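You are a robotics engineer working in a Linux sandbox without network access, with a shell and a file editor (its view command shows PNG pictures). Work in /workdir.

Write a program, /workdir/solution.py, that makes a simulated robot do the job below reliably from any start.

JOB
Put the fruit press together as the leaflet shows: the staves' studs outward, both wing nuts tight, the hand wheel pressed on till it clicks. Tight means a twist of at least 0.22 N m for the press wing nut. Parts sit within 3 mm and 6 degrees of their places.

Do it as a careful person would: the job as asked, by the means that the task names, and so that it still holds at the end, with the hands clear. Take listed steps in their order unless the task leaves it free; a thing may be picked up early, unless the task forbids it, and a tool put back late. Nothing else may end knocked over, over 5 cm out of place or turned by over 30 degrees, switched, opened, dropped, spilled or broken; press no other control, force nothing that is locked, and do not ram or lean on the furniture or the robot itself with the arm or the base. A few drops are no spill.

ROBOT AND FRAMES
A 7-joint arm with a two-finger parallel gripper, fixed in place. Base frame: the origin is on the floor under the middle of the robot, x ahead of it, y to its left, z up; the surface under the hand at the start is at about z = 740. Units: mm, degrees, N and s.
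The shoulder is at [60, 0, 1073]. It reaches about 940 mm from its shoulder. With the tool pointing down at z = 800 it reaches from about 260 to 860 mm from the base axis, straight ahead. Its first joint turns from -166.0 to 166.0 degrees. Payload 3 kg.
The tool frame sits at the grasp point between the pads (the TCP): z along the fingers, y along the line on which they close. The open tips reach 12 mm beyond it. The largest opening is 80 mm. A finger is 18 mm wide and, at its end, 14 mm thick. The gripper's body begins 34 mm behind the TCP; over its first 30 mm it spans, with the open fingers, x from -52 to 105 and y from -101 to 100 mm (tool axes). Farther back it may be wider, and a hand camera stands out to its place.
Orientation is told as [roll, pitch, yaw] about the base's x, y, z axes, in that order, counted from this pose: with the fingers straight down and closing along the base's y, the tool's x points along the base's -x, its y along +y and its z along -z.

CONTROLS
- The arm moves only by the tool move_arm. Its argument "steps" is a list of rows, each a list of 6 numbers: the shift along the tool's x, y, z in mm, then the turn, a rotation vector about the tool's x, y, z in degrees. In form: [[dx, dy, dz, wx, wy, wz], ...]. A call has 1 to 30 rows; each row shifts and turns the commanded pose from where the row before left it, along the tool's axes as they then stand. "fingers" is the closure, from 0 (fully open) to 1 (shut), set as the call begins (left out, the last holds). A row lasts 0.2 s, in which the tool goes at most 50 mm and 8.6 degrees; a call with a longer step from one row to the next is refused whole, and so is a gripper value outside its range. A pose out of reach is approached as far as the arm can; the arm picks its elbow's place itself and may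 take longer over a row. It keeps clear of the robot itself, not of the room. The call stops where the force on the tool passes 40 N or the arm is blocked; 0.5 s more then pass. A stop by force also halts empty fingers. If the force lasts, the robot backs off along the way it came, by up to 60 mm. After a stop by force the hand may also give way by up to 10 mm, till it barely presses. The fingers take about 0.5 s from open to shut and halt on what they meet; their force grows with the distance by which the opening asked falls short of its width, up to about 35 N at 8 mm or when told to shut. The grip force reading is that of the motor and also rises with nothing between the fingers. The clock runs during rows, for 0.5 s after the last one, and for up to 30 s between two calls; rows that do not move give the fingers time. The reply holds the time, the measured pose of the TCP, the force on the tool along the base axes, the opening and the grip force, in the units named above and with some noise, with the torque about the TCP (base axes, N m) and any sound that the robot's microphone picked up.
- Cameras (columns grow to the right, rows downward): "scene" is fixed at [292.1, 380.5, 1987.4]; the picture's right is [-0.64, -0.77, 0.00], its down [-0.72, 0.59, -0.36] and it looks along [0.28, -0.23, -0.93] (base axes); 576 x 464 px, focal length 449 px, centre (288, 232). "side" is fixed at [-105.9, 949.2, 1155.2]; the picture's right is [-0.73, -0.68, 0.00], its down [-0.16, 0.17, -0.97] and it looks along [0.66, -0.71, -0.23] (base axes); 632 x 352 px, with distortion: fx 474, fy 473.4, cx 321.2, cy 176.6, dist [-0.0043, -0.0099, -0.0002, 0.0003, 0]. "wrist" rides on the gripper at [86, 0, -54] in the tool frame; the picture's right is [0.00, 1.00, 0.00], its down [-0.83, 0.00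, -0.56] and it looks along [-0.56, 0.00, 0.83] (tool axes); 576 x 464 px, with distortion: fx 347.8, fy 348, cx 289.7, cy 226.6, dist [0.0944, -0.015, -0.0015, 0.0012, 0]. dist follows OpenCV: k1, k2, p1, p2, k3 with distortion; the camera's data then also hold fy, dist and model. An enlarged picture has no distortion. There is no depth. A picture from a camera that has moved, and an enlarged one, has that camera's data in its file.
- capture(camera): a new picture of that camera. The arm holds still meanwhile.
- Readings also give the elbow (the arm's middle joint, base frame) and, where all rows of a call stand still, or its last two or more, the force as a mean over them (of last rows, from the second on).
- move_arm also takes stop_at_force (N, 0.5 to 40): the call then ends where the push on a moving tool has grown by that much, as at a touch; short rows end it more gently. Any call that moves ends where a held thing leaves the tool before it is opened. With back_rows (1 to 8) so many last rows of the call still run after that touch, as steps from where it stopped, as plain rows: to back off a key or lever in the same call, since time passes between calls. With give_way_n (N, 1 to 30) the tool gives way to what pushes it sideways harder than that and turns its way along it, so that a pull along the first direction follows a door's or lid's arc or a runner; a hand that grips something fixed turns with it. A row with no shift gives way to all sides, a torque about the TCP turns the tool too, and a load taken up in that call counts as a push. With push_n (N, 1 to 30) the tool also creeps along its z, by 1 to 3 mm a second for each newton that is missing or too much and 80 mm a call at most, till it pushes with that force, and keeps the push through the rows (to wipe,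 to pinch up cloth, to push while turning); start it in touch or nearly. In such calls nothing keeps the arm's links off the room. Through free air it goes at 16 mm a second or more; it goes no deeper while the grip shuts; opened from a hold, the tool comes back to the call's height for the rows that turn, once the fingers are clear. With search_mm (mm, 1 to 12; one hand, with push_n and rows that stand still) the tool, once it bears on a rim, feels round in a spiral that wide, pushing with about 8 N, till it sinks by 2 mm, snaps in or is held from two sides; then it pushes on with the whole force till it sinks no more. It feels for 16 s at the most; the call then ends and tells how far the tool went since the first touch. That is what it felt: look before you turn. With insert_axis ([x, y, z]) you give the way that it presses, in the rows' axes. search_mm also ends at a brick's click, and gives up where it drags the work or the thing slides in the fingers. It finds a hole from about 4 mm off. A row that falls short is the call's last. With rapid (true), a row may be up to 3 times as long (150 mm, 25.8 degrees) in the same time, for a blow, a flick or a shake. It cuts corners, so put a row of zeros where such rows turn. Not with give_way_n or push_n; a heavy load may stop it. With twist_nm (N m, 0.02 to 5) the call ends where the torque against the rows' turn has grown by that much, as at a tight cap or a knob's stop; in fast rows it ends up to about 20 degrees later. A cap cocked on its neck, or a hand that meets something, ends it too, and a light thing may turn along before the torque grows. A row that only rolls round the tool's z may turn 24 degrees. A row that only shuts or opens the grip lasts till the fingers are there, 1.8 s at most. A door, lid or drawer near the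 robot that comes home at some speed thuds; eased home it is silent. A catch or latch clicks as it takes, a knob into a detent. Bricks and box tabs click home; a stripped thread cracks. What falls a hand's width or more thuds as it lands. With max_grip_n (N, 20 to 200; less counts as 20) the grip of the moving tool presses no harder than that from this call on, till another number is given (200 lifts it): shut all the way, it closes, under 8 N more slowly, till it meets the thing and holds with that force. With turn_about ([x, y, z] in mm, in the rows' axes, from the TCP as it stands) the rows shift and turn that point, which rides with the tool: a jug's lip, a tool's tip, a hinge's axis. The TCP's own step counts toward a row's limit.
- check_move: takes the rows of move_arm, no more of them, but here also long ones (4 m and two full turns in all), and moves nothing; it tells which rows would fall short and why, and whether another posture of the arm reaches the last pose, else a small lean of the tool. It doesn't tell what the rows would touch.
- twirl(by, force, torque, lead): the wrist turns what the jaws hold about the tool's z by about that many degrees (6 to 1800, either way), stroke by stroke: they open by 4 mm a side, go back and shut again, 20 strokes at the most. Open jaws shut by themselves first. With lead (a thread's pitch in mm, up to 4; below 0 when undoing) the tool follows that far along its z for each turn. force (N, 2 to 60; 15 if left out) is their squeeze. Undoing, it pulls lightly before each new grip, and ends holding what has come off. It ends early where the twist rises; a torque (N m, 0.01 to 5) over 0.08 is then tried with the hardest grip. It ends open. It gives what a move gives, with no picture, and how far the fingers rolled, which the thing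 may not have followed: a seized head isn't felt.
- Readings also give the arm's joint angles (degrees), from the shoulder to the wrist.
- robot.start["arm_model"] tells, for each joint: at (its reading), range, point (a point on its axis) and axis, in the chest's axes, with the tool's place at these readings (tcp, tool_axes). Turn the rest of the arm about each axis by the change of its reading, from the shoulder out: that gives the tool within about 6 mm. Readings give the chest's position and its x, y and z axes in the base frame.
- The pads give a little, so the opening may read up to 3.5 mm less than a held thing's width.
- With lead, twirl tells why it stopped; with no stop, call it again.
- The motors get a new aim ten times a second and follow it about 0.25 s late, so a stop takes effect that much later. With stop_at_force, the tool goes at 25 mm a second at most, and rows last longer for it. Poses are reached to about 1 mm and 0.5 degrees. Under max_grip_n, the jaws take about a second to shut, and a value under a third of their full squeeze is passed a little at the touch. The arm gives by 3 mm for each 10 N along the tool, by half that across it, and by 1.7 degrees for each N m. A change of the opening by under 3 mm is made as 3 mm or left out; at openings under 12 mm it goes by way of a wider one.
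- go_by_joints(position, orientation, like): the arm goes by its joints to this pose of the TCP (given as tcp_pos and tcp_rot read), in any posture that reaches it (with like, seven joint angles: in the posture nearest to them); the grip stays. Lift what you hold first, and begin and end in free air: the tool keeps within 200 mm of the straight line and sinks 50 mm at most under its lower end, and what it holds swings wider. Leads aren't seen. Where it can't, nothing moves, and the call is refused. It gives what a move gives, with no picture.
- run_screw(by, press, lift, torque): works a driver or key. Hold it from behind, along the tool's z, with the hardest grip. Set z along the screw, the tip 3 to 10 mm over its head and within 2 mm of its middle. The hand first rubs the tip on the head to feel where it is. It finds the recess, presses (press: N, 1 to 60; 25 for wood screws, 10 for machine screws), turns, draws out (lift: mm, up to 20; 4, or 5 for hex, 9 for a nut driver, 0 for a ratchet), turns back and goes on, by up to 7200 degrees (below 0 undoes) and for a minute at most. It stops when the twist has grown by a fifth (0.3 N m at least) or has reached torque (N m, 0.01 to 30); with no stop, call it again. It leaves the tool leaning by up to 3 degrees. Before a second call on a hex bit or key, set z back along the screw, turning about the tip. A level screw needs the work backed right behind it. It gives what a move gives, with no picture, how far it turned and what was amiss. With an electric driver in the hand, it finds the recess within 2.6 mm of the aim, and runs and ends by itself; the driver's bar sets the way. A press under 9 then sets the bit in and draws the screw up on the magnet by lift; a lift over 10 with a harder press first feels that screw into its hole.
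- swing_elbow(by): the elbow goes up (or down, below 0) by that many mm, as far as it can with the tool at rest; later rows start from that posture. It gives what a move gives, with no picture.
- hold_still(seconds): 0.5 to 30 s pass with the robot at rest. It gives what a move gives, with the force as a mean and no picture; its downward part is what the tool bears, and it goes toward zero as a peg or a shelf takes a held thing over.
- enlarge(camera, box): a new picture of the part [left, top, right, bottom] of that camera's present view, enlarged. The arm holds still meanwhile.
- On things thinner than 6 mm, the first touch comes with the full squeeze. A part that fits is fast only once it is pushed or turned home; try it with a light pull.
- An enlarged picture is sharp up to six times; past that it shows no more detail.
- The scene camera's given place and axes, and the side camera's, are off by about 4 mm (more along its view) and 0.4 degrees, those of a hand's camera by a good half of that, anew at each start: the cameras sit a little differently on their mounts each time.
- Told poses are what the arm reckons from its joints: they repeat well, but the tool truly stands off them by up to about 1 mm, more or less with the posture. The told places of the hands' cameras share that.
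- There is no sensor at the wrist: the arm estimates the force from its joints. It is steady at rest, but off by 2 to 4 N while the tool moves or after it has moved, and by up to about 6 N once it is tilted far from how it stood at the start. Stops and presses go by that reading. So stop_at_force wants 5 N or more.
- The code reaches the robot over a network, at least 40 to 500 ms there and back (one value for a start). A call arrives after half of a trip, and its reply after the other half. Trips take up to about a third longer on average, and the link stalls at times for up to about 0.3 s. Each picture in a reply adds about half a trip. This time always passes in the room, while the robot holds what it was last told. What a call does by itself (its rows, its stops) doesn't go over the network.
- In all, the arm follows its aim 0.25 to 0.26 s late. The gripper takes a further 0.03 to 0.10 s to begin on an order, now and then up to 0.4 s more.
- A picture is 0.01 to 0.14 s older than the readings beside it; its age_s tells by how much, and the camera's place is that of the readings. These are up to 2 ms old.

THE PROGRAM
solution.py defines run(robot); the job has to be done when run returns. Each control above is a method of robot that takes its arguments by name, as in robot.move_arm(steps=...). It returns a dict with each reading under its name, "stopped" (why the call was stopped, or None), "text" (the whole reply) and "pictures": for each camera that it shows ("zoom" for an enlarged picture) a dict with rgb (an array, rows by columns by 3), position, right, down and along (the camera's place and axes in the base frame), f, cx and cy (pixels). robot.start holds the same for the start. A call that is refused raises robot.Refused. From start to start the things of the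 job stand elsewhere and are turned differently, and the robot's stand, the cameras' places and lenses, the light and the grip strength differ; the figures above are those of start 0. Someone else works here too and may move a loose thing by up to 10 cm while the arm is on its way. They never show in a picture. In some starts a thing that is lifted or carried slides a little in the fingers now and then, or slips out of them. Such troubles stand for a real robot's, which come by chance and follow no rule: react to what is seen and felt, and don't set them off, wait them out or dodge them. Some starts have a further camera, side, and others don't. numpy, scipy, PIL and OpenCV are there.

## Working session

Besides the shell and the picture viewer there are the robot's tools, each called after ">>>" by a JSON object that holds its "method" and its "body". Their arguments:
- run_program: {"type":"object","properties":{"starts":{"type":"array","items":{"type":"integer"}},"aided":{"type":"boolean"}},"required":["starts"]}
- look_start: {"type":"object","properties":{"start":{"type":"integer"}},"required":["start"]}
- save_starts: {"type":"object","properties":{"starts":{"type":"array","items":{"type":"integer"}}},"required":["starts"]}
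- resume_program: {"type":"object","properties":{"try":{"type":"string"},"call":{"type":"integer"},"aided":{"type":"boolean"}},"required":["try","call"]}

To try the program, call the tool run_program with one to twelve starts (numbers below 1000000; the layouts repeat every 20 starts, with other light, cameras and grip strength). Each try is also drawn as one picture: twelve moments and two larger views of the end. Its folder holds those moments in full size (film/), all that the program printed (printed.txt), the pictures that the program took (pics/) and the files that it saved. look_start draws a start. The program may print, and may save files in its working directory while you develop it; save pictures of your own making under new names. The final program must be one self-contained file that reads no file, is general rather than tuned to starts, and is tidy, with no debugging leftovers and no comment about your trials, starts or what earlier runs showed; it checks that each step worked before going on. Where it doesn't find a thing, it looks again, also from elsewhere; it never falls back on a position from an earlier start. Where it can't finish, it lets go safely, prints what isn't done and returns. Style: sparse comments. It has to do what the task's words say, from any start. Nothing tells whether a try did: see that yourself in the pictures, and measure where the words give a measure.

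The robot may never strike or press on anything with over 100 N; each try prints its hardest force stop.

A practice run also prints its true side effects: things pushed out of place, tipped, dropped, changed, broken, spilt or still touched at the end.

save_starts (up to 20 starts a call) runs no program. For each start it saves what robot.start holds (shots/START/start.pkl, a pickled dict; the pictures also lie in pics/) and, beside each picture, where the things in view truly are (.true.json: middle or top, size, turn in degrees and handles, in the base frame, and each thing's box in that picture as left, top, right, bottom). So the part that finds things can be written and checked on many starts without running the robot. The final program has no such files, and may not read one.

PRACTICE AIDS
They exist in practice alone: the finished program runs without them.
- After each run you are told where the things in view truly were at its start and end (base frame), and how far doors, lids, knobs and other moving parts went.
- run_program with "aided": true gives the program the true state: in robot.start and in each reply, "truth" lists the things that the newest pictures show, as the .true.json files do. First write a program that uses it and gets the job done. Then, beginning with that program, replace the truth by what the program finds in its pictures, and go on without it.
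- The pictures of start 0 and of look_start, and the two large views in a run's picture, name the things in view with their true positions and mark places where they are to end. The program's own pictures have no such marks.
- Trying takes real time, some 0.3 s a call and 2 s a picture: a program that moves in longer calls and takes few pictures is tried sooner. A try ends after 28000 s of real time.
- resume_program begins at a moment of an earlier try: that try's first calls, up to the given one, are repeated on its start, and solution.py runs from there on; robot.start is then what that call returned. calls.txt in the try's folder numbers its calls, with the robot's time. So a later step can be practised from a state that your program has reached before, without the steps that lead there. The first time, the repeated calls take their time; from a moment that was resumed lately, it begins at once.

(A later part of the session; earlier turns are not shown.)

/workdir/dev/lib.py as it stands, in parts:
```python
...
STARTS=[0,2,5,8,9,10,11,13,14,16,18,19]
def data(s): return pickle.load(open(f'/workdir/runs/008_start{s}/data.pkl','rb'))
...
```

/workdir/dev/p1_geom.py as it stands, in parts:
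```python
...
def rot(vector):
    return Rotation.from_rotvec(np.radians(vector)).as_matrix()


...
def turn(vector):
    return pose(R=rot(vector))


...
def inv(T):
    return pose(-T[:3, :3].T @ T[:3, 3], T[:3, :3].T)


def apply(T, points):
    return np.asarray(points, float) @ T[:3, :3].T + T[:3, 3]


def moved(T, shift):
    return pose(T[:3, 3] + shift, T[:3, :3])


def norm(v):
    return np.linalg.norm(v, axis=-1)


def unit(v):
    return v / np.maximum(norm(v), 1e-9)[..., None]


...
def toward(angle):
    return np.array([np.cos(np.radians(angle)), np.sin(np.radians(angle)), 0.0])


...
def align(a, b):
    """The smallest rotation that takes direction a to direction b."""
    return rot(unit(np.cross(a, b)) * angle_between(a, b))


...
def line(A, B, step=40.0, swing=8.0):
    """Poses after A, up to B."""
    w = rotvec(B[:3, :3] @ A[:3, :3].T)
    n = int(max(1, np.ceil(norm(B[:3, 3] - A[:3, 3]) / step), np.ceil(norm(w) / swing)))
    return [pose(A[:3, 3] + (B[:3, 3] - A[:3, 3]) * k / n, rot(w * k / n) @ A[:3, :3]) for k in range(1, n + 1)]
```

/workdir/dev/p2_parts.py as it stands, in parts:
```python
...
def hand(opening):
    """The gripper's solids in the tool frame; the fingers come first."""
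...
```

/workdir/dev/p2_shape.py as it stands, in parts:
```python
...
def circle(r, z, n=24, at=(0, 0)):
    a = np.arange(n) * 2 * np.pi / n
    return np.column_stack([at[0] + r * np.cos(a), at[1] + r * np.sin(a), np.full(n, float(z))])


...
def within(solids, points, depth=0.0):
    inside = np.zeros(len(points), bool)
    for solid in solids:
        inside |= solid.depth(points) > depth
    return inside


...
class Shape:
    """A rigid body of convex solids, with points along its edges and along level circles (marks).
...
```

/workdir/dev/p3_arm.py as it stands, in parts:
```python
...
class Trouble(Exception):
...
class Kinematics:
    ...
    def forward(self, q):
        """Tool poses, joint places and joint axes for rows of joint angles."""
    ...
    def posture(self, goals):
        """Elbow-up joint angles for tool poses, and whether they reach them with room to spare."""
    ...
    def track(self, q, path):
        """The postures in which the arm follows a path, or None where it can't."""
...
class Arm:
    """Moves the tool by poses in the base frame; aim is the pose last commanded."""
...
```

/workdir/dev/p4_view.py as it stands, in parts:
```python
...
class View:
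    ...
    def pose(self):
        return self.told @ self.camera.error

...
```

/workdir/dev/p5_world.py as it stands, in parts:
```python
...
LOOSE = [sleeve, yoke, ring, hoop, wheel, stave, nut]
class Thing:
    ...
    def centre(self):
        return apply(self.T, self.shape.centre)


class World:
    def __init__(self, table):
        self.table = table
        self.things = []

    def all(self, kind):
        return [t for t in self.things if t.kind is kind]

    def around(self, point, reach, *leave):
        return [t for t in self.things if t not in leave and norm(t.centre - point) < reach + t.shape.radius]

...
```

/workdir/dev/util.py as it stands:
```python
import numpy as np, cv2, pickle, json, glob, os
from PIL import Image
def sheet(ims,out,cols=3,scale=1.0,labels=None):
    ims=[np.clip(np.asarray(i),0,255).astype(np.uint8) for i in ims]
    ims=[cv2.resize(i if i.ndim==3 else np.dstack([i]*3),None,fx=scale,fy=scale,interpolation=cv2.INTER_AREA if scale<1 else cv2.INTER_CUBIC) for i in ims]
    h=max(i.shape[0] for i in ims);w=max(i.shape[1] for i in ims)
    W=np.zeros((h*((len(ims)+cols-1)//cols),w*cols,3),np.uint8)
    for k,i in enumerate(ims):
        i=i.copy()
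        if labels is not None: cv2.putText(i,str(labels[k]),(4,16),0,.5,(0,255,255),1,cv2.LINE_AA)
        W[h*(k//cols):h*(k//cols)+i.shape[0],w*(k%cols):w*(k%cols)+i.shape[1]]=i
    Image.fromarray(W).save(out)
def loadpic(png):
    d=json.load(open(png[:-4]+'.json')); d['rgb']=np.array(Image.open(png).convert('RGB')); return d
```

```bash
cd /workdir; cat > dev/p6_plan.py <<'EOF'
# ---------------------------------------------------------------- grips and free ways

PLAY = 5.5
FINGER_POINTS = np.vstack([Shape(hand(0)[:1], step=4).cloud, hand(0)[0]])
BODY_POINTS = np.vstack([Shape([s], step=7).cloud for s in hand(0)[2:5]])
FLANGE_POINTS = Shape(hand(0)[5:], step=22).cloud
BALL_POINTS = np.vstack([circle(r, z, n) for r, z, n in ((0, -62, 1), (30, -54, 7), (54, -30, 11), (62, 0, 13))])
PAD_POINTS = np.array([(x, 0, z) for x in np.arange(-8.25, 9, 1.5) for z in np.arange(-7.25, 12, 1.5)])


def finger_points(*openings):
    one = np.vstack([FINGER_POINTS + Y * opening / 2 for opening in openings])
    return np.vstack([one, one * (1, -1, 1)])


def carry(poses, points):
    return np.float32(points) @ np.float32(poses[:, :3, :3].transpose(0, 2, 1)) + np.float32(poses[:, None, :3, 3])


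class Grip:
    """The tool's pose on a part. Only final grips may set it into the press; some can only drag it."""

    def __init__(self, G, width, cost, final, lifts):
        self.G, self.width, self.cost, self.final, self.lifts = G, width, cost, final, lifts
        self.opening = max(width + 2 * PLAY, 16)


def pinches(shape, width, axis, side, spots, leans, turns=1, final=False, lifts=True, cost=0.0):
    """Grips that close along axis and come from side, leaning about the axis, the fingers' lowest corner level with a spot."""
    grips, axis, side = [], np.array(axis, float), np.array(side, float)
    for spot, lean, flip in itertools.product(spots, leans, (1, -1)):
        z = rot(axis * lean) @ -side
        R = np.column_stack([np.cross(axis * flip, z), axis * flip, z])
        corner = R @ (-9 * np.sign(np.round(R[:, 0] @ side, 6)), 0, 12)
        G = pose(spot - 0.55 * corner - 0.45 * side * (corner @ side), R)
        pads = [within(shape.solids, apply(G, PAD_POINTS + Y * s * (width / 2 - 0.3))).sum() * 2.25 for s in (1, -1)]
        if min(pads) > 14 and not within(shape.solids, apply(G, finger_points(width + 0.8)[::2])).any():
            grips += [Grip(turn(Z * 360 * k / turns) @ G, width, cost + 120 / min(pads), final, lifts) for k in range(turns)]
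    return grips


def all_grips():
    leans, few = range(-60, 61, 10), range(-40, 41, 10)
    out = toward(22.5)
    return {
        stave: [g for s in (1, -1) for g in
                pinches(STAVE, 36, X, Y * s, [(0, -s * y, z) for y in (0.5, 3, 5.5) for z in (10, 22, 36, 50, 64, 76, 88)], leans)
                + pinches(STAVE, 9, Y, X * s, [(-s * 2, 0, z) for z in (15, 35, 55, 87)], leans)
                + pinches(STAVE, 36, X, Z * s, [(0, 0, 50 + s * 32)], leans)]
        + pinches(STAVE, 9, Y, Z, [(0, 0, 79.5)], few, final=True),
        nut: [g for s in (1, -1) for g in pinches(NUT, 43, X, Y * s, [(0, -s * y, z) for y in (4.5, 7) for z in (12, 15, 18)], range(-60, 61, 5))]
        + pinches(NUT, 43, X, Z, [(0, 0, 13.5)], [0], final=True),
        ring: pinches(RING, 16.85, out, Z, [57.2 * out + Z * 12.5], few, 8, True),
        hoop: pinches(HOOP, 7.6, Y, Z, [(83, 0, 2.5)], few, 2, True) + pinches(HOOP, 3.8, out, Z, [64.4 * out + Z * 3], few, 8, cost=1),
        sleeve: pinches(SLEEVE, 22, X, Z, [(0, 0, 116)], range(0, 41, 10), 24, True)
        + pinches(SLEEVE, 22, X, Z, [(0, 0, 105)], range(0, 51, 10), 24, cost=1)
        + pinches(SLEEVE, 22, X, Y, [(0, -8, z) for z in (65, 85, 105)], range(-50, 51, 25), 24, cost=1),
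        yoke: pinches(YOKE, 9, X, Z, [(0, 0, 82.5)], range(-50, 51, 10), 2, True)
        + pinches(YOKE, 9, Y, Z, [(0, 0, 82.5)], range(-50, 51, 10), 2, True, cost=2)
        + pinches(YOKE, 26, Y, Z, [(x, 0, 24) for x in (70, 95, 118)], leans, 2, lifts=False),
        wheel: pinches(WHEEL, 24.6, X, Z, [(0, 0, 9)], few, 4, True)
        + pinches(WHEEL, 9, unit(X + Y), Z, [40.3 * unit(X + Y) + Z * 1.5], few, 4, cost=1),
    }


class Relief:
    """The height of everything on the table, on a grid."""
    CELL = 1.5

    def __init__(self, world, *leave):
        centres = np.array([t.centre[:2] for t in world.things])
        self.low = centres.min(0) - 300
        self.maps = {0: np.full(((np.ptp(centres, axis=0) + 600) / self.CELL).astype(int), world.table, np.float32)}
        for thing in world.things:
            for solid in thing.shape.solids if thing not in leave else ():
                self.stamp(solid, thing.T, 14 if thing.kind in (leaflet, basket) else 0)

    def stamp(self, solid, T, pad):
        corners = apply(T, solid.corners)[:, :2] - self.low
        (i0, j0), (i1, j1) = (np.int32((corners.min(0) - pad) / self.CELL), np.int32((corners.max(0) + pad) / self.CELL) + 2)
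        x, y = (self.low[k] + self.CELL * np.arange(*ends) for k, ends in enumerate(((i0, i1), (j0, j1))))
        top, bottom = np.full((len(x), len(y)), np.inf), np.full((len(x), len(y)), -np.inf)
        for a, b, c, d in solid.planes @ inv(T):
            z = -(a * x[:, None] + b * y + d - pad) / (c if abs(c) > 1e-6 else 1e-6)
            top, bottom = (np.minimum(top, z), bottom) if c > -1e-6 else (top, np.maximum(bottom, z))
        patch = self.maps[0][i0:i1, j0:j1]
        np.maximum(patch, np.where(top > bottom, top, -np.inf), out=patch, casting="unsafe")

    def above(self, points, margin):
        """How high points are over the highest thing within a margin of them."""
        n = round(margin / self.CELL)
        if n not in self.maps:
            self.maps[n] = cv2.dilate(self.maps[0], cv2.getStructuringElement(cv2.MORPH_ELLIPSE if 1 < n < 9 else cv2.MORPH_RECT, (2 * n + 1,) * 2))
        i, j = (np.clip((points[..., k] - self.low[k]) / self.CELL + 0.5, 0, self.maps[0].shape[k] - 1).astype(int) for k in (0, 1))
        return points[..., 2] - self.maps[n][i, j]

    def gaps(self, poses, points, *margins):
        """Per margin and pose, the least height of points that ride with the pose."""
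        chunks = (carry(poses[i:i + 60], points) for i in range(0, len(poses), 60))
        return np.hstack([[self.above(chunk, m).min(1) for m in margins] for chunk in chunks])


class Move:
    """A grip, where the tool takes the part, and the pose that the part is brought to."""

    def __init__(self, grip, tool, q, cost, way_out):
        self.grip, self.tool, self.q, self.cost, self.way_out = grip, tool, q, cost, way_out
        self.goal = self.goal_q = None


class Planner:
    def __init__(self, world, arm):
        self.world, self.arm, self.kin = world, arm, arm.kin
        self.grips = all_grips()

    def arm_clear(self, relief, tools, q, margin):
        balls = (self.kin.balls(q)[:, :, None] + BALL_POINTS).reshape(len(q), -1, 3)
        return np.minimum(relief.above(balls, margin).min(1), relief.gaps(tools, FLANGE_POINTS, margin)[0]) > margin / 2

    def costs(self, relief, tools, openings):
        """A cost for the cramp at each tool pose, infinite where it can't be taken, and the postures."""
        tools = np.reshape(tools, (-1, 4, 4))
        cost, q = np.where(tools[:, 2, 2] < -0.3, 0.0, np.inf), np.zeros((len(tools), 7))
        groups = [(finger_points(o), np.isclose(openings, o), 1.5, 0.8, 4.5) for o in np.unique(openings)]
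        for points, chosen, margin, height, wide in groups + [(BODY_POINTS, True, 4.5, 2.5, 12)]:
            index = np.flatnonzero(np.isfinite(cost) & chosen)
            if len(index):
                tight, loose = relief.gaps(tools[index], points, margin, wide)
                cost[index] += np.where(tight < height, np.inf, 2.0 * (loose < height) + 0.6 * np.maximum(0, 2.5 * height - tight))
        index = np.flatnonzero(np.isfinite(cost))
        if len(index):
            q[index], ok = self.kin.posture(tools[index])
            ok &= self.arm_clear(relief, tools[index], q[index], 12)
            strain = np.maximum(0, 45 - q[index, 3]) / 8 + np.maximum(0, 20 - self.kin.room(q[index])) / 8
            cost[index] += np.where(ok, strain + 1 + tools[index, 2, 2], np.inf)
        return cost, q

    def way_out(self, thing, relief):
        """The level shift that frees a thing from what lies over it: zero if nothing does, None if there is no way."""
        points = apply(thing.T, thing.shape.cloud)
        points = points[points[:, 2] > np.percentile(points[:, 2], 20)]
        if (relief.above(points, 0) < -6).sum() <= 2:
            return np.zeros(3)
        cover = [t for t in self.world.around(thing.centre, thing.shape.radius, thing) if t.kind is thing.kind]
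        if any((Relief(self.world, *[t for t in self.world.things if t is not other]).above(points, 0) < -6).sum() > 2 for other in cover):
            return None
        for distance, angle in itertools.product((20, 40, 60, 80), range(0, 360, 15)):
            shift = toward(angle) * distance
            if relief.above(points + shift, 3).min() > -3 and not any(self.bumps(thing, shift * s) for s in (0.3, 0.6)):
                return shift

    def bumps(self, thing, shift):
        points = apply(thing.T, thing.shape.cloud) + shift + Z
        return any(within(t.shape.solids, apply(inv(t.T), points), 1.5).any() for t in self.world.around(thing.centre, 150, thing))

    def takes(self, thing):
        """The ways to take hold of a thing where it lies, cheapest first."""
        relief, others = Relief(self.world), Relief(self.world, thing)
        way_out = self.way_out(thing, others)
        if way_out is None:
            return []
        grips, tools, extra = [], [], []
        for grip in self.grips[thing.kind]:
            tool = thing.T @ grip.G
            slope = np.degrees(np.arcsin(tool[2, 1]))
            if tool[2, 2] < -0.3 and abs(slope) < 35:
                grips, tools, extra = grips + [grip], tools + [tool], extra + [grip.cost]
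                if abs(slope) > 3 and not grip.final:
                    pivot = apply(tool, (0, -np.sign(slope) * grip.width / 2, 9))
                    level = pose(pivot, align(tool[:3, 1], tool[:3, 1] * (1, 1, 0))) @ pose(-pivot) @ tool
                    grips, tools, extra = grips + [grip], tools + [level], extra + [grip.cost + 0.5 + abs(slope) / 8]
        if not grips:
            return []
        cost, q = self.costs(relief, tools, [g.opening for g in grips])
        cost += extra + np.abs(q - self.arm.q).max(1) / 80
        moves = []
        for i in np.argsort(cost)[:np.isfinite(cost).sum()]:
            if others.gaps(tools[i][None], finger_points(grips[i].width + 2), 0)[0, 0] > 0.3:
                moves.append(Move(grips[i], tools[i], q[i], cost[i], way_out))
        return moves

    def bring(self, thing, moves, goals, extra=0.0, hover=40.0):
        """The cheapest of the moves that can set the thing at one of the goals."""
        relief, goals = Relief(self.world, thing), np.array(goals)
        moves = [m for m in moves if m.grip.lifts and ((goals @ m.grip.G)[:, 2, 2] < -0.3).any()]
        batch = max(1, 400 // len(goals))
        for first in range(0, min(len(moves), 6 * batch), batch):
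            some = moves[first:first + batch]
            tools = np.concatenate([goals @ m.grip.G for m in some])
            cost, q = self.costs(relief, tools, np.repeat([m.grip.opening for m in some], len(goals)))
            cost += np.concatenate([m.cost + extra + np.abs(q[k * len(goals):(k + 1) * len(goals)] - m.q).max(1) / 80 for k, m in enumerate(some)])
            for i in np.argsort(cost)[:min(12, np.isfinite(cost).sum())]:
                move = some[i // len(goals)]
                rises = [(move.q, moved(move.tool, move.way_out + Z * 45)), (q[i], moved(tools[i], Z * hover))]
                if all(self.kin.track(start, [end] * 2) is not None for start, end in rises):
                    move.goal, move.goal_q, move.cost = goals[i % len(goals)], q[i], cost[i]
                    return move

    def free_spots(self, thing, count):
        """Clear places on the table, among the things and within easy reach."""
        relief, base = Relief(self.world, thing), self.world.all(press)[0].T
        spots = np.array([self.kin.shoulder * (1, 1, 0) + toward(a) * r + Z * self.world.table for a in range(-120, 121, 3) for r in range(380, 690, 30)])
        spots = spots[(spots[:, :2] @ self.world.bounds[:, :2].T + self.world.bounds[:, 2]).max(1) < 0]
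        room = sum(15 * (relief.above(spots, m) > -1) for m in range(15, 136, 15))
        tall = sum(relief.above(spots, m) < -60 for m in (120, 150))
        cost = (np.maximum(0, thing.shape.radius + 55 - room) / 8 + tall + np.abs(norm(spots - self.kin.shoulder * (1, 1, 0) - Z * self.world.table) - 520) / 100
                + (norm(spots - thing.centre) + norm(spots - base[:3, 3])) / 400)
        cost[room < thing.shape.radius] = np.inf
        chosen = []
        while len(chosen) < count and np.isfinite(cost.min()):
            chosen.append((spots[cost.argmin()], cost.min()))
            cost[norm(spots - chosen[-1][0]) < 90] = np.inf
        return chosen

    def route(self, goal, q_goal, riders, relief):
        """Poses from the present one to a goal: straight up, across by the joints, and straight down."""
        start, q_start = self.arm.aim, self.arm.q
        points = np.vstack([riders, BODY_POINTS[::2]])
        for level in np.arange(0, 420, 35) + min(start[2, 3], goal[2, 3]):
            legs = [self.rise(T, q, level) for T, q in ((start, q_start), (goal, q_goal))]
            (up, q_up), (down, q_down) = legs
            tools = self.kin.forward(np.linspace(q_up, q_down, 60))[0]
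            steps = np.cumsum([0] + [max(d / 44, a / 7.6) for d, a in map(gap, tools, tools[1:])])
            shares = np.interp(np.linspace(0, steps[-1], int(steps[-1]) + 2), steps, np.linspace(0, 1, 60))
            qs = q_up + np.outer(shares, q_down - q_up)
            across = self.kin.forward(qs)[0]
            slanted = [T for leg in (up, down) for T in leg if norm(T[:2, 3] - leg[0][:2, 3]) > 1]
            if relief.gaps(np.concatenate([across, np.reshape(slanted, (-1, 4, 4))]), points, 22)[0].min() > 16 and self.arm_clear(relief, across, qs, 22).all():
                path = up + [up[-1]] * (len(up) > 1) + list(across[1:-1]) + [down[-1]] * (len(down) > 1) + down[::-1]
                return [T for A, B in zip(path, path[1:]) for T in line(A, B, 49, 8.5)]
        raise Trouble("no free way")

    def rise(self, T, q, level):
        """Poses from T up to a level, drawing in where the arm runs out of length, and the last posture."""
        path = [T]
        while path[-1][2, 3] < level - 3:
            inward = unit((self.kin.shoulder - path[-1][:3, 3]) * (1, 1, 0))
            for draw in (0, 12, 30):
                ahead = moved(path[-1], Z * min(35, level - path[-1][2, 3]) + inward * draw)
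                found = self.kin.track(q, [ahead])
                if found is not None and (found[0, 3] > min(q[3], 36) or draw == 30):
                    break
            if found is None:
                break
            path, q = path + [ahead], found[0]
        return path, q


EOF
python3 - <<'EOF'
s=open('/workdir/dev/p5_world.py').read()
s=s.replace("        self.things = []\n","        self.things = []\n        self.bounds = None\n")
open('/workdir/dev/p5_world.py','w').write(s)
EOF
cat >> dev/lib.py <<'EOF'
KS={k.name:k for k in LOOSE+[press,rack,leaflet,basket]}
class FakeRobot:
    def __init__(s,start): s.start=start
def offline(s):
    out=pickle.load(open('/tmp/worlds2.pkl','rb')); d=data(s)
    W=World(740.); W.things=[Thing(KS[n],T) for n,T in out[s][1]]
    W.bounds=ConvexHull([t.centre[:2] for t in W.things]).equations
    return W,Arm(FakeRobot(d['start']))
EOF
cat > /tmp/t4.py <<'EOF'
import sys; sys.path.insert(0,'/workdir/dev')
from lib import *
t=time.time(); G=all_grips(); print(time.time()-t,{k.name:(len(v),sum(g.final for g in v)) for k,v in G.items()},len(FINGER_POINTS),len(BODY_POINTS),len(FLANGE_POINTS))
all_grips=lambda:G
import lib; lib.all_grips=all_grips
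for s in STARTS:
    W,A=offline(s); PL=Planner(W,A); o='%d:'%s; t=time.time()
    for k in (ring,stave,hoop,sleeve,yoke,nut,wheel):
        left=W.all(k)
        while left:
            res=[(PL.takes(th),th) for th in left]
            def stand(th,mv):
                if k not in(stave,nut): return any(m.grip.final for m in mv)
                return any(m.grip.lifts and (m.grip.G[2,2]<(-.4 if k is stave else -.7)) for m in mv)
            good=[(mv,th) for mv,th in res if stand(th,mv)] or [(mv,th) for mv,th in res if any(m.grip.lifts for m in mv)]
            if not good:
                for mv,th in res: o+=' [%s %s r%.0f %s]'%(k.name[-5:],'DRAG' if mv else 'NONE',norm(th.centre[:2]-(60,0)),th.centre.round()); W.things.remove(th)
                break
            for mv,th in good:
                if not stand(th,mv): o+=' (%s relay %.1f)'%(k.name[-5:],mv[0].cost)
                elif norm(mv[0].way_out)>0: o+=' (slide %.0f)'%norm(mv[0].way_out)
                W.things.remove(th); left.remove(th)
    print(o,'%.0fs'%(time.time()-t))
EOF
python3 /tmp/t4.py
```

```text
0.5141279697418213 {'stave': (1358, 18), 'wing nut': (602, 2), 'ring': (144, 144), 'hoop': (164, 20), 'sleeve': (1248, 240), 'yoke': (244, 88), 'hand wheel': (72, 72)} 312 2140 182
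0: (stave relay 1.8) [stave NONE r786 [823. 186. 748.]] [stave NONE r872 [685. 608. 748.]] (hoop relay 2.9) 2s
2: [stave NONE r668 [700. 190. 753.]] [stave NONE r865 [915. 125. 744.]] (g nut relay 2.8) 2s
5: (stave relay 4.1) (stave relay 2.0) [stave NONE r832 [707. 524. 751.]] [stave NONE r800 [854.  90. 746.]] [stave NONE r533 [556. 194. 747.]] [stave NONE r765 [733. 363. 749.]] (g nut relay 6.6) 2s
8: (stave relay 1.7) (stave relay 4.1) (stave relay 1.4) (stave relay 2.1) (stave relay 2.7) (stave relay 2.7) (hoop relay 2.7) [yoke NONE r903 [955. 121. 788.]] (g nut relay 3.3) 2s
9: [stave NONE r844 [874. 222. 746.]] [stave NONE r736 [728. 309. 749.]] [stave NONE r680 [552. 470. 751.]] 2s
10: [stave NONE r896 [674. 653. 791.]] [stave NONE r872 [586. 695. 748.]] [stave NONE r745 [706. 372. 753.]] [yoke NONE r913 [826. 497. 788.]] 2s
11: (stave relay 2.4) (stave relay 3.8) [stave NONE r773 [821. 131. 743.]] [stave NONE r626 [650. 211. 756.]] (g nut relay 2.8) 2s
13: (stave relay 2.3) (stave relay 3.1) [stave NONE r882 [ 935. -111.  744.]] [stave NONE r780 [ 801. -244.  753.]] [stave NONE r861 [ 749. -517.  745.]] (hoop relay 2.6) (g nut relay 3.4) 3s
14: (stave relay 2.6) [stave NONE r873 [816. 437. 746.]] [stave NONE r680 [681. 278. 768.]] (hoop relay 3.0) [yoke DRAG r854 [897. 169. 789.]] (g nut relay 3.2) 2s
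16: (stave relay 5.4) (stave relay 5.4) [stave NONE r801 [860.  42. 745.]] [stave NONE r534 [522. 269. 746.]] [stave NONE r570 [561. 270. 760.]] (g nut relay 6.1) 2s
18: (slide 20) (stave relay 5.4) [stave NONE r741 [755. 256. 749.]] [stave NONE r871 [931.  18. 745.]] (hoop relay 3.0) (g nut relay 4.7) 2s
19: (stave relay 7.8) (stave relay 8.4) [stave NONE r713 [679. 354. 748.]] [stave NONE r872 [894. 252. 745.]] [stave NONE r865 [585. 688. 746.]] 2s
```

```bash
cd /workdir; ls; ls dev; wc -l dev/*.py; cat dev/p1_geom.py dev/p2_shape.py
```

```text
dev
pics
runs
shots
solution.py
start0
arm0.py
lib.py
lib0.py
meas1.py
meas2.py
meas3.py
meas4.py
measure.py
mont.py
p1_geom.py
p2_parts.py
p2_shape.py
p3_arm.py
p4_view.py
p5_world.py
p6_plan.py
t_collect.py
t_touch.py
util.py
   74 dev/arm0.py
   28 dev/lib.py
   35 dev/lib0.py
   32 dev/meas1.py
   52 dev/meas2.py
   31 dev/meas3.py
   20 dev/meas4.py
   71 dev/measure.py
   11 dev/mont.py
   86 dev/p1_geom.py
   47 dev/p2_parts.py
  133 dev/p2_shape.py
  133 dev/p3_arm.py
  252 dev/p4_view.py
  123 dev/p5_world.py
  248 dev/p6_plan.py
   44 dev/t_collect.py
   24 dev/t_touch.py
   14 dev/util.py
 1458 total
import itertools

import cv2
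import numpy as np
from scipy import ndimage
from scipy.spatial import ConvexHull, cKDTree
from scipy.spatial.transform import Rotation

X, Y, Z = np.eye(3)
DOWN = np.diag([-1.0, 1.0, -1.0])


# ---------------------------------------------------------------- geometry

def rot(vector):
    return Rotation.from_rotvec(np.radians(vector)).as_matrix()


def rotvec(R):
    return np.degrees(Rotation.from_matrix(R).as_rotvec())


def pose(p=(0, 0, 0), R=np.eye(3)):
    T = np.eye(4)
    T[:3, :3], T[:3, 3] = R, p
    return T


def turn(vector):
    return pose(R=rot(vector))


def flat(x, y, z, yaw):
    return pose((x, y, z), rot(Z * yaw))


def inv(T):
    return pose(-T[:3, :3].T @ T[:3, 3], T[:3, :3].T)


def apply(T, points):
    return np.asarray(points, float) @ T[:3, :3].T + T[:3, 3]


def moved(T, shift):
    return pose(T[:3, 3] + shift, T[:3, :3])


def norm(v):
    return np.linalg.norm(v, axis=-1)


def unit(v):
    return v / np.maximum(norm(v), 1e-9)[..., None]


def heading(v):
    return np.degrees(np.arctan2(v[1], v[0]))


def toward(angle):
    return np.array([np.cos(np.radians(angle)), np.sin(np.radians(angle)), 0.0])


def wrap(angle, period=360.0):
    return (angle + period / 2) % period - period / 2


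def angle_between(a, b):
    return np.degrees(np.arccos(np.clip(unit(a) @ unit(b), -1, 1)))


def align(a, b):
    """The smallest rotation that takes direction a to direction b."""
    return rot(unit(np.cross(a, b)) * angle_between(a, b))


def gap(A, B):
    return norm(A[:3, 3] - B[:3, 3]), norm(rotvec(A[:3, :3].T @ B[:3, :3]))


def line(A, B, step=40.0, swing=8.0):
    """Poses after A, up to B."""
    w = rotvec(B[:3, :3] @ A[:3, :3].T)
    n = int(max(1, np.ceil(norm(B[:3, 3] - A[:3, 3]) / step), np.ceil(norm(w) / swing)))
    return [pose(A[:3, 3] + (B[:3, 3] - A[:3, 3]) * k / n, rot(w * k / n) @ A[:3, :3]) for k in range(1, n + 1)]


# ---------------------------------------------------------------- shapes

def block(x, y, z):
    """Corners of a box; a single number is a half width."""
    spans = [(-s, s) if np.isscalar(s) else s for s in (x, y, z)]
    return np.array(list(itertools.product(*spans)), float)


def circle(r, z, n=24, at=(0, 0)):
    a = np.arange(n) * 2 * np.pi / n
    return np.column_stack([at[0] + r * np.cos(a), at[1] + r * np.sin(a), np.full(n, float(z))])


def lathe(profile, n=24, at=(0, 0)):
    return np.vstack([circle(r, z, n, at) for r, z in profile])


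def stack(profile):
    """Corners of a box with bevels, from (half x, half y, z) levels."""
    return np.vstack([block(x, y, (z,)) for x, y, z in profile])


def around(corners, n):
    return [corners @ rot(Z * 360 * k / n).T for k in range(n)]


def wall(profile, n=8):
    """The n straight pieces of a closed wall with a (distance, z) profile and a corner on x."""
    half = np.pi / n
    piece = np.array([(a, s * a * np.tan(half), z) for a, z in profile for s in (-1, 1)])
    return around(piece @ rot(Z * 180 / n).T, n)


def within(solids, points, depth=0.0):
    inside = np.zeros(len(points), bool)
    for solid in solids:
        inside |= solid.depth(points) > depth
    return inside


class Solid:
    def __init__(self, corners):
        self.corners = np.array(corners, float)
        self.mesh = ConvexHull(self.corners)
        self.planes = self.mesh.equations[np.unique(self.mesh.equations.round(4), axis=0, return_index=True)[1]]
        self.centre = (self.corners.min(0) + self.corners.max(0)) / 2
        self.radius = norm(self.corners - self.centre).max()

    def depth(self, points):
        return -(points @ self.planes[:, :3].T + self.planes[:, 3]).max(-1)

    def bare_edges(self, step, others):
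        """Points on the edges that the other solids leave bare, each with its tangent and its two faces' normals."""
        normals, rows = self.mesh.equations[:, :3], []
        for face, neighbours in enumerate(self.mesh.neighbors):
            for k, other in enumerate(neighbours):
                if face < other and normals[face] @ normals[other] < 0.9999:
                    a, b = self.corners[np.delete(self.mesh.simplices[face], k)]
                    n = max(1, round(norm(b - a) / step))
                    rows += [(a + (b - a) * (i + 0.5) / n, unit(b - a), normals[face], normals[other]) for i in range(n)]
        p, _, n1, n2 = np.array(rows).transpose(1, 0, 2)
        bend = (n1 * n2).sum(1)[:, None]
        in1, in2 = unit(n1 * bend - n2), unit(n2 * bend - n1)
        buried = within(others, p + 0.2 * (n1 + in1)) & within(others, p + 0.2 * (n2 + in2))
        for n, inward in ((n1, in1), (n2, in2)):
            buried |= within(others, p - 0.2 * inward - 0.07 * n) & ~within(others, p - 0.2 * inward + 0.07 * n)
        return [row for row, hidden in zip(rows, buried) if not hidden]

    def skin(self, step):
        points = []
        for face in self.corners[self.mesh.simplices]:
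            a, b, c = np.roll(face, -np.argmin(norm(np.roll(face, 1, 0) - np.roll(face, -1, 0))), 0)
            far = np.linspace(b, c, int(norm(c - b) / step) + 2)
            points.append(np.linspace(a, far, int(norm(far - a).max() / step) + 2).reshape(-1, 3))
        return np.vstack(points)

    def grazed(self, points, eye):
        ray = eye - points
        along = np.clip(((self.centre - points) * ray).sum(1) / (ray * ray).sum(1), 0, 1)
        return norm(points + along[:, None] * ray - self.centre) < self.radius

    def hides(self, points, eye):
        hidden = self.grazed(points, eye)
        if hidden.any():
            height = points[hidden] @ self.planes[:, :3].T + self.planes[:, 3] + 0.05
            rate = (eye - points[hidden]) @ self.planes[:, :3].T + 1e-9
            cut = -height / rate
            hidden[hidden] = np.where(rate < 0, cut, 0).max(1, initial=0) < np.minimum(np.where(rate > 0, cut, 1).min(1), 1)
        return hidden


class Shape:
    """A rigid body of convex solids, with points along its edges and along level circles (marks).

    The solids have the colour named by tint, the plain ones have any other."""

    def __init__(self, solids, plain=(), marks=(), tint=None, step=3.0):
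        self.tint = tint
        self.tinted = [Solid(s) for s in solids]
        self.solids = self.tinted + [Solid(s) for s in plain]
        corners = np.vstack([s.corners for s in self.solids])
        self.hull = Solid(corners[ConvexHull(corners).vertices])
        self.centre, self.radius = self.hull.centre, self.hull.radius
        rows = [row for solid in self.solids for row in solid.bare_edges(step, [s for s in self.solids if s is not solid])]
        for r, z, at, up in marks:
            rows += [(c, unit(np.cross(Z, c - (*at, z))), Z * up, Z * up) for c in circle(r, z, max(12, round(6.3 * r / step)), at)]
        self.points, self.tangents, self.n1, self.n2 = np.array(rows).transpose(1, 0, 2)
        bend = (self.n1 * self.n2).sum(1)
        self.sharp = (bend < 0.9) | (bend > 0.99999)
        self.coloured = within(self.tinted, self.points, -0.01) & (bend < 0.99999) & bool(tint)
        grain = max(4.0, step)
        skin = np.vstack([corners, self.points] + [s.skin(grain) for s in self.solids])
        self.cloud = skin[np.unique((skin / grain).round(), axis=0, return_index=True)[1]]

    def hides(self, T, points, eye, solids=None):
        back = inv(T)
        points, eye = apply(back, points), apply(back, eye)
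        hidden = np.zeros(len(points), bool)
        if self.hull.grazed(points, eye).any():
            for solid in solids or self.solids:
                hidden |= solid.hides(points, eye)
        return hidden

    def seen(self, T, eye):
        """Indices of the edge points that show from the eye."""
        ray = apply(inv(T), eye) - self.points
        f1, f2 = (ray * self.n1).sum(1) > 0, (ray * self.n2).sum(1) > 0
        index = np.flatnonzero((f1 ^ f2) | (f1 & f2 & self.sharp))
        return index[~self.hides(T, apply(T, self.points[index]), eye)]
```

```bash
cd /workdir; cat dev/p2_parts.py dev/p3_arm.py
```

```text
# ---------------------------------------------------------------- the parts (origin under the middle, z up)

POSTS = [(0, -112), (0, 112)]
POST_TOP, TRAY, SLOT_RADIUS = 208.3, 38.5, 57.2
O = (0, 0)

PRESS = Shape(
    [lathe([(88, 32), (88, TRAY)], 32), *wall([(82.8, 38), (87.8, 38), (87.8, 49.4), (82.8, 49.4)], 32),
     *[lathe([(14.2, 11), (14.2, 50.3)], at=at) for at in POSTS], *around(block(7, (86, 100), (30, 44)), 2),
     block((-121, -85), 4.5, (22, 38))],
    [block(95, 135, (0, 11.3)), lathe([(52.7, 38), (52.7, 44.2), (49.6, 48.9)], 8),
     *[lathe([(4, 50), (4, POST_TOP - 1), (3, POST_TOP)], 16, at) for at in POSTS]],
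    [(5, 12.3, (x, y), 1) for x in (-80.5, 80.5) for y in (-121, 121)], "red", 4)

_wedge = np.array([rot(Z * 22.5) @ (a, -w, z) for w, z in ((18.2, 0), (18.2, 20), (19.2, 22)) for a in (52.45, 62)])
RING = Shape(wall([(48.75, 0), (52.45, 0), (52.45, 20), (51.55, 22), (48.75, 22)])
             + wall([(62, 0), (65.6, 0), (65.6, 22), (63, 22), (62, 20)])
             + around(np.vstack([_wedge, _wedge * (1, -1, 1), [(67.1, 0, 0), (67.1, 0, 22)]]), 8))
STAVE = Shape([stack([(16.5, 4.5, 0), (18, 4.5, 1.7), (18, 4.5, 95.3), (15.2, 1.6, 100)])],
              [block(4.8, (4, 9), (70, 77.5))], tint="wood", step=2)
HOOP = Shape(wall([(62.5, 0), (66.3, 0), (66.3, 18), (62.5, 18)]) + around(block((69, 96), 3.8, (0, 18)), 2))
SLEEVE = Shape([lathe([(11, 0), (11, 125)])], marks=[(5, 125, O, 1)], tint="black")
YOKE = Shape([block(126, 13, (27, 42)), lathe([(16, 20), (16, 48.6)])],
             [lathe([(47, 0), (47, 12)], 32), lathe([(6, 10), (6, 76.5)], 12), lathe([(8.7, 76), (8.7, 80.5)], 16),
              stack([(4.5, 4.5, 80), (4.5, 4.5, 96.5), (3.4, 3.4, 98.6)])],
             [(4.5, 42, (x, 0), 1) for x in (-112, 112)], "red")
_wing = np.array([(x, y, z) for x, z in ((7, 2), (21.5, 11.3), (21.5, 22), (15.8, 24.8), (7, 12.1)) for y in (-2.5, 2.5)])
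NUT = Shape([lathe([(9, 0), (9, 12)]), *around(_wing, 2)], marks=[(4.3, 12, O, 1), (4.3, 0, O, -1)], tint="brass", step=1.5)
WHEEL = Shape([*wall([(35.8, 0), (44.8, 0), (44.8, 7.5), (35.8, 7.5)], 24), *around(block((10, 38), 3, (0, 6)), 4),
               stack([(12.3, 12.3, 0), (12.3, 12.3, 26.5), (9.5, 9.5, 30)])], tint="black")

_pocket = around(block((6, 11.6), 25.3, (7, 28.3)), 2) + around(block(11.6, (19.6, 25.3), (7, 28.3)), 2)
RACK = Shape([block((-173, 25), 119.5, (0, 8))] + [p + (x, 56.9 * k, 0) for p in _pocket for x in (-125, -65) for k in (-1.5, -0.5, 0.5, 1.5)],
             tint="brown", step=5)
LEAFLET = Shape([np.array([(x, y, z) for x, z in ((0, 0), (160, 263), (165, 260), (5, 0)) for y in (-205, 205)])], tint="paper", step=10)
BASKET = Shape([stack([(102, 152, 0), (120, 170, 138)])], tint="wicker", step=10)


def hand(opening):
    """The gripper's solids in the tool frame; the fingers come first."""
    g = opening / 2
    finger = np.vstack([block(9, (g, g + 14), (12, -8)), block(10.5, (g, g + 27), (-36,))])
    camera = np.array([(x, y, z) for x, z in ((105, -44), (92, -46), (70, -60), (30, -95), (30, -112), (108, -112)) for y in (-14, 14)])
    return around(finger, 2) + [stack([(19, 102, -34), (19, 102, -64), (30, 104, -100), (32, 104, -132)]), camera,
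                                block((-52, 0), 17, (-112, -43)), lathe([(55, -130), (66, -145), (66, -265)], 12)]


# ---------------------------------------------------------------- the arm

class Trouble(Exception):
    pass


class Kinematics:
    def __init__(self, start):
        model = start["arm_model"]
        chest = pose(start["chest position"], np.array(start["chest axes"]).T)
        self.at = np.array(model["at"], float)
        self.low, self.high = np.array(model["range"], float).T
        self.points = apply(chest, model["point"])
        self.axes = unit(np.array(model["axis"]) @ chest[:3, :3].T)
        self.tool = chest @ pose(model["tcp"], np.array(model["tool_axes"]).T)
        self.cross = np.array([np.cross(np.eye(3), a) for a in self.axes])
        self.shoulder = self.points[0]

    def forward(self, q):
        """Tool poses, joint places and joint axes for rows of joint angles."""
        n = len(q)
        R, t = np.tile(np.eye(3), (n, 1, 1)), np.zeros((n, 3))
        points, axes = np.empty((n, 7, 3)), np.empty((n, 7, 3))
        a = np.radians(q - self.at)[:, :, None, None]
        steps = np.eye(3) + np.sin(a) * self.cross + (1 - np.cos(a)) * (self.cross @ self.cross)
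        for i in range(7):
            points[:, i], axes[:, i] = R @ self.points[i] + t, R @ self.axes[i]
            R = R @ steps[:, i]
            t = points[:, i] - R @ self.points[i]
        T = np.tile(np.eye(4), (n, 1, 1))
        T[:, :3, :3], T[:, :3, 3] = R, t
        return T @ self.tool, points, axes

    def solve(self, q, goals, rounds, ease=1.0, spin=0.0):
        ease = np.reshape(ease, (-1, 1))
        for _ in range(rounds):
            T, points, axes = self.forward(q)
            turns = Rotation.from_matrix(goals[:, :3, :3] @ T[:, :3, :3].transpose(0, 2, 1)).as_rotvec()
            miss = np.hstack([(goals[:, :3, 3] - T[:, :3, 3]) / 300, turns])
            if norm(miss).max() < 1e-3:
                break
            J = ease * np.concatenate([np.cross(axes, T[:, None, :3, 3] - points) / 300, axes], axis=2)
            dq = np.degrees(ease * J @ np.linalg.solve(J.transpose(0, 2, 1) @ J + 1e-3 * np.eye(6), miss[..., None]))[..., 0]
            q = q + dq / np.maximum(1, np.abs(dq).max(axis=1) / 25)[:, None]
            q = np.clip(q, self.low - spin, self.high + spin)
        return q, norm(miss) < 3e-3

    def posture(self, goals):
        """Elbow-up joint angles for tool poses, and whether they reach them with room to spare."""
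        goals = np.asarray(goals)
        azimuth = heading((goals[:, :3, 3] - 200 * goals[:, :3, 2] - self.shoulder).T)
        q = np.tile([0, 15, 0, 100, 0, 60, 0.0], (len(goals), 1))
        q[:, 0], q[:, 6] = azimuth, azimuth - heading(goals[:, :3, 1].T) + 90
        q, ok = self.solve(q, goals, 16, ease=(1, 1, 0.15, 1, 1, 1, 1), spin=np.eye(7)[6] * 720)
        middle = (self.low[6] + self.high[6]) / 2
        q[:, 6] = middle + wrap(q[:, 6] - middle)
        return q, ok & (self.room(q) > 5) & (q[:, 3] > 32)

    def room(self, q):
        return np.minimum(q - self.low, self.high - q).min(-1)

    def track(self, q, path):
        """The postures in which the arm follows a path, or None where it can't."""
        postures = []
        for T in path:
            (q,), (ok,) = self.solve(q[None], T[None], 8)
            if not ok:
                return None
            postures.append(q)
        return np.array(postures)

    def balls(self, q):
        """Centres of balls of LINK_RADIUS that cover the forearm and the wrist."""
        _, points, axes = self.forward(q)
        elbow, wrist, side = points[:, 3], points[:, 4], axes[:, 5]
        return np.stack([wrist + (elbow - wrist) * s + side * d for s, d in (
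            (0, -5), (0, 35), (0, 72), (0.2, 65), (0.4, 45), (0.55, 0), (0.7, 0), (0.85, 0))], axis=1)


def tool_pose(reading):
    return pose(reading["tcp_pos"], Rotation.from_euler("xyz", reading["tcp_rot"], degrees=True).as_matrix() @ DOWN)


class Arm:
    """Moves the tool by poses in the base frame; aim is the pose last commanded."""

    def __init__(self, robot):
        self.robot = robot
        self.kin = Kinematics(robot.start)
        self.note(robot.start)
        self.aim = self.pose

    def note(self, reply):
        self.reply = reply
        self.pose = tool_pose(reply)
        self.q = np.array(reply["joint angles"], float)
        self.opening = reply["opening"]
        self.force = np.array(reply["force"], float)
        return reply

    def follow(self, path, opening=None, **options):
        """Runs through the poses and tells whether the last one was reached."""
        if opening is not None:
            options["fingers"] = float(np.clip(1 - opening / 80, 0, 1))
        for first in range(0, len(path), 30):
            rows, last = [], self.aim
            for T in path[first:first + 30]:
                step, last = inv(last) @ T, T
                rows.append([float(v) for v in (*step[:3, 3], *rotvec(step[:3, :3]))])
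            reply = self.note(self.robot.move_arm(steps=rows, **options))
            short = reply["stopped"] or "out of reach" in reply["text"]
            self.aim = self.pose if short or "push_n" in options else last
            if short:
                return False
        return True

    def jump(self, T, q):
        angles = Rotation.from_matrix(T[:3, :3] @ DOWN).as_euler("xyz", degrees=True)
        try:
            reply = self.note(self.robot.go_by_joints(position=T[:3, 3].tolist(), orientation=angles.tolist(), like=q.tolist()))
        except self.robot.Refused:
            return False
        self.aim = self.pose if reply["stopped"] else T
        return not reply["stopped"]

    def shift(self, by, step=40.0, **options):
        return self.follow(line(self.aim, moved(self.aim, by), step), **options)

    def grip(self, opening, **options):
        self.follow([self.aim] * 3, opening, **options)
        return self.opening
```

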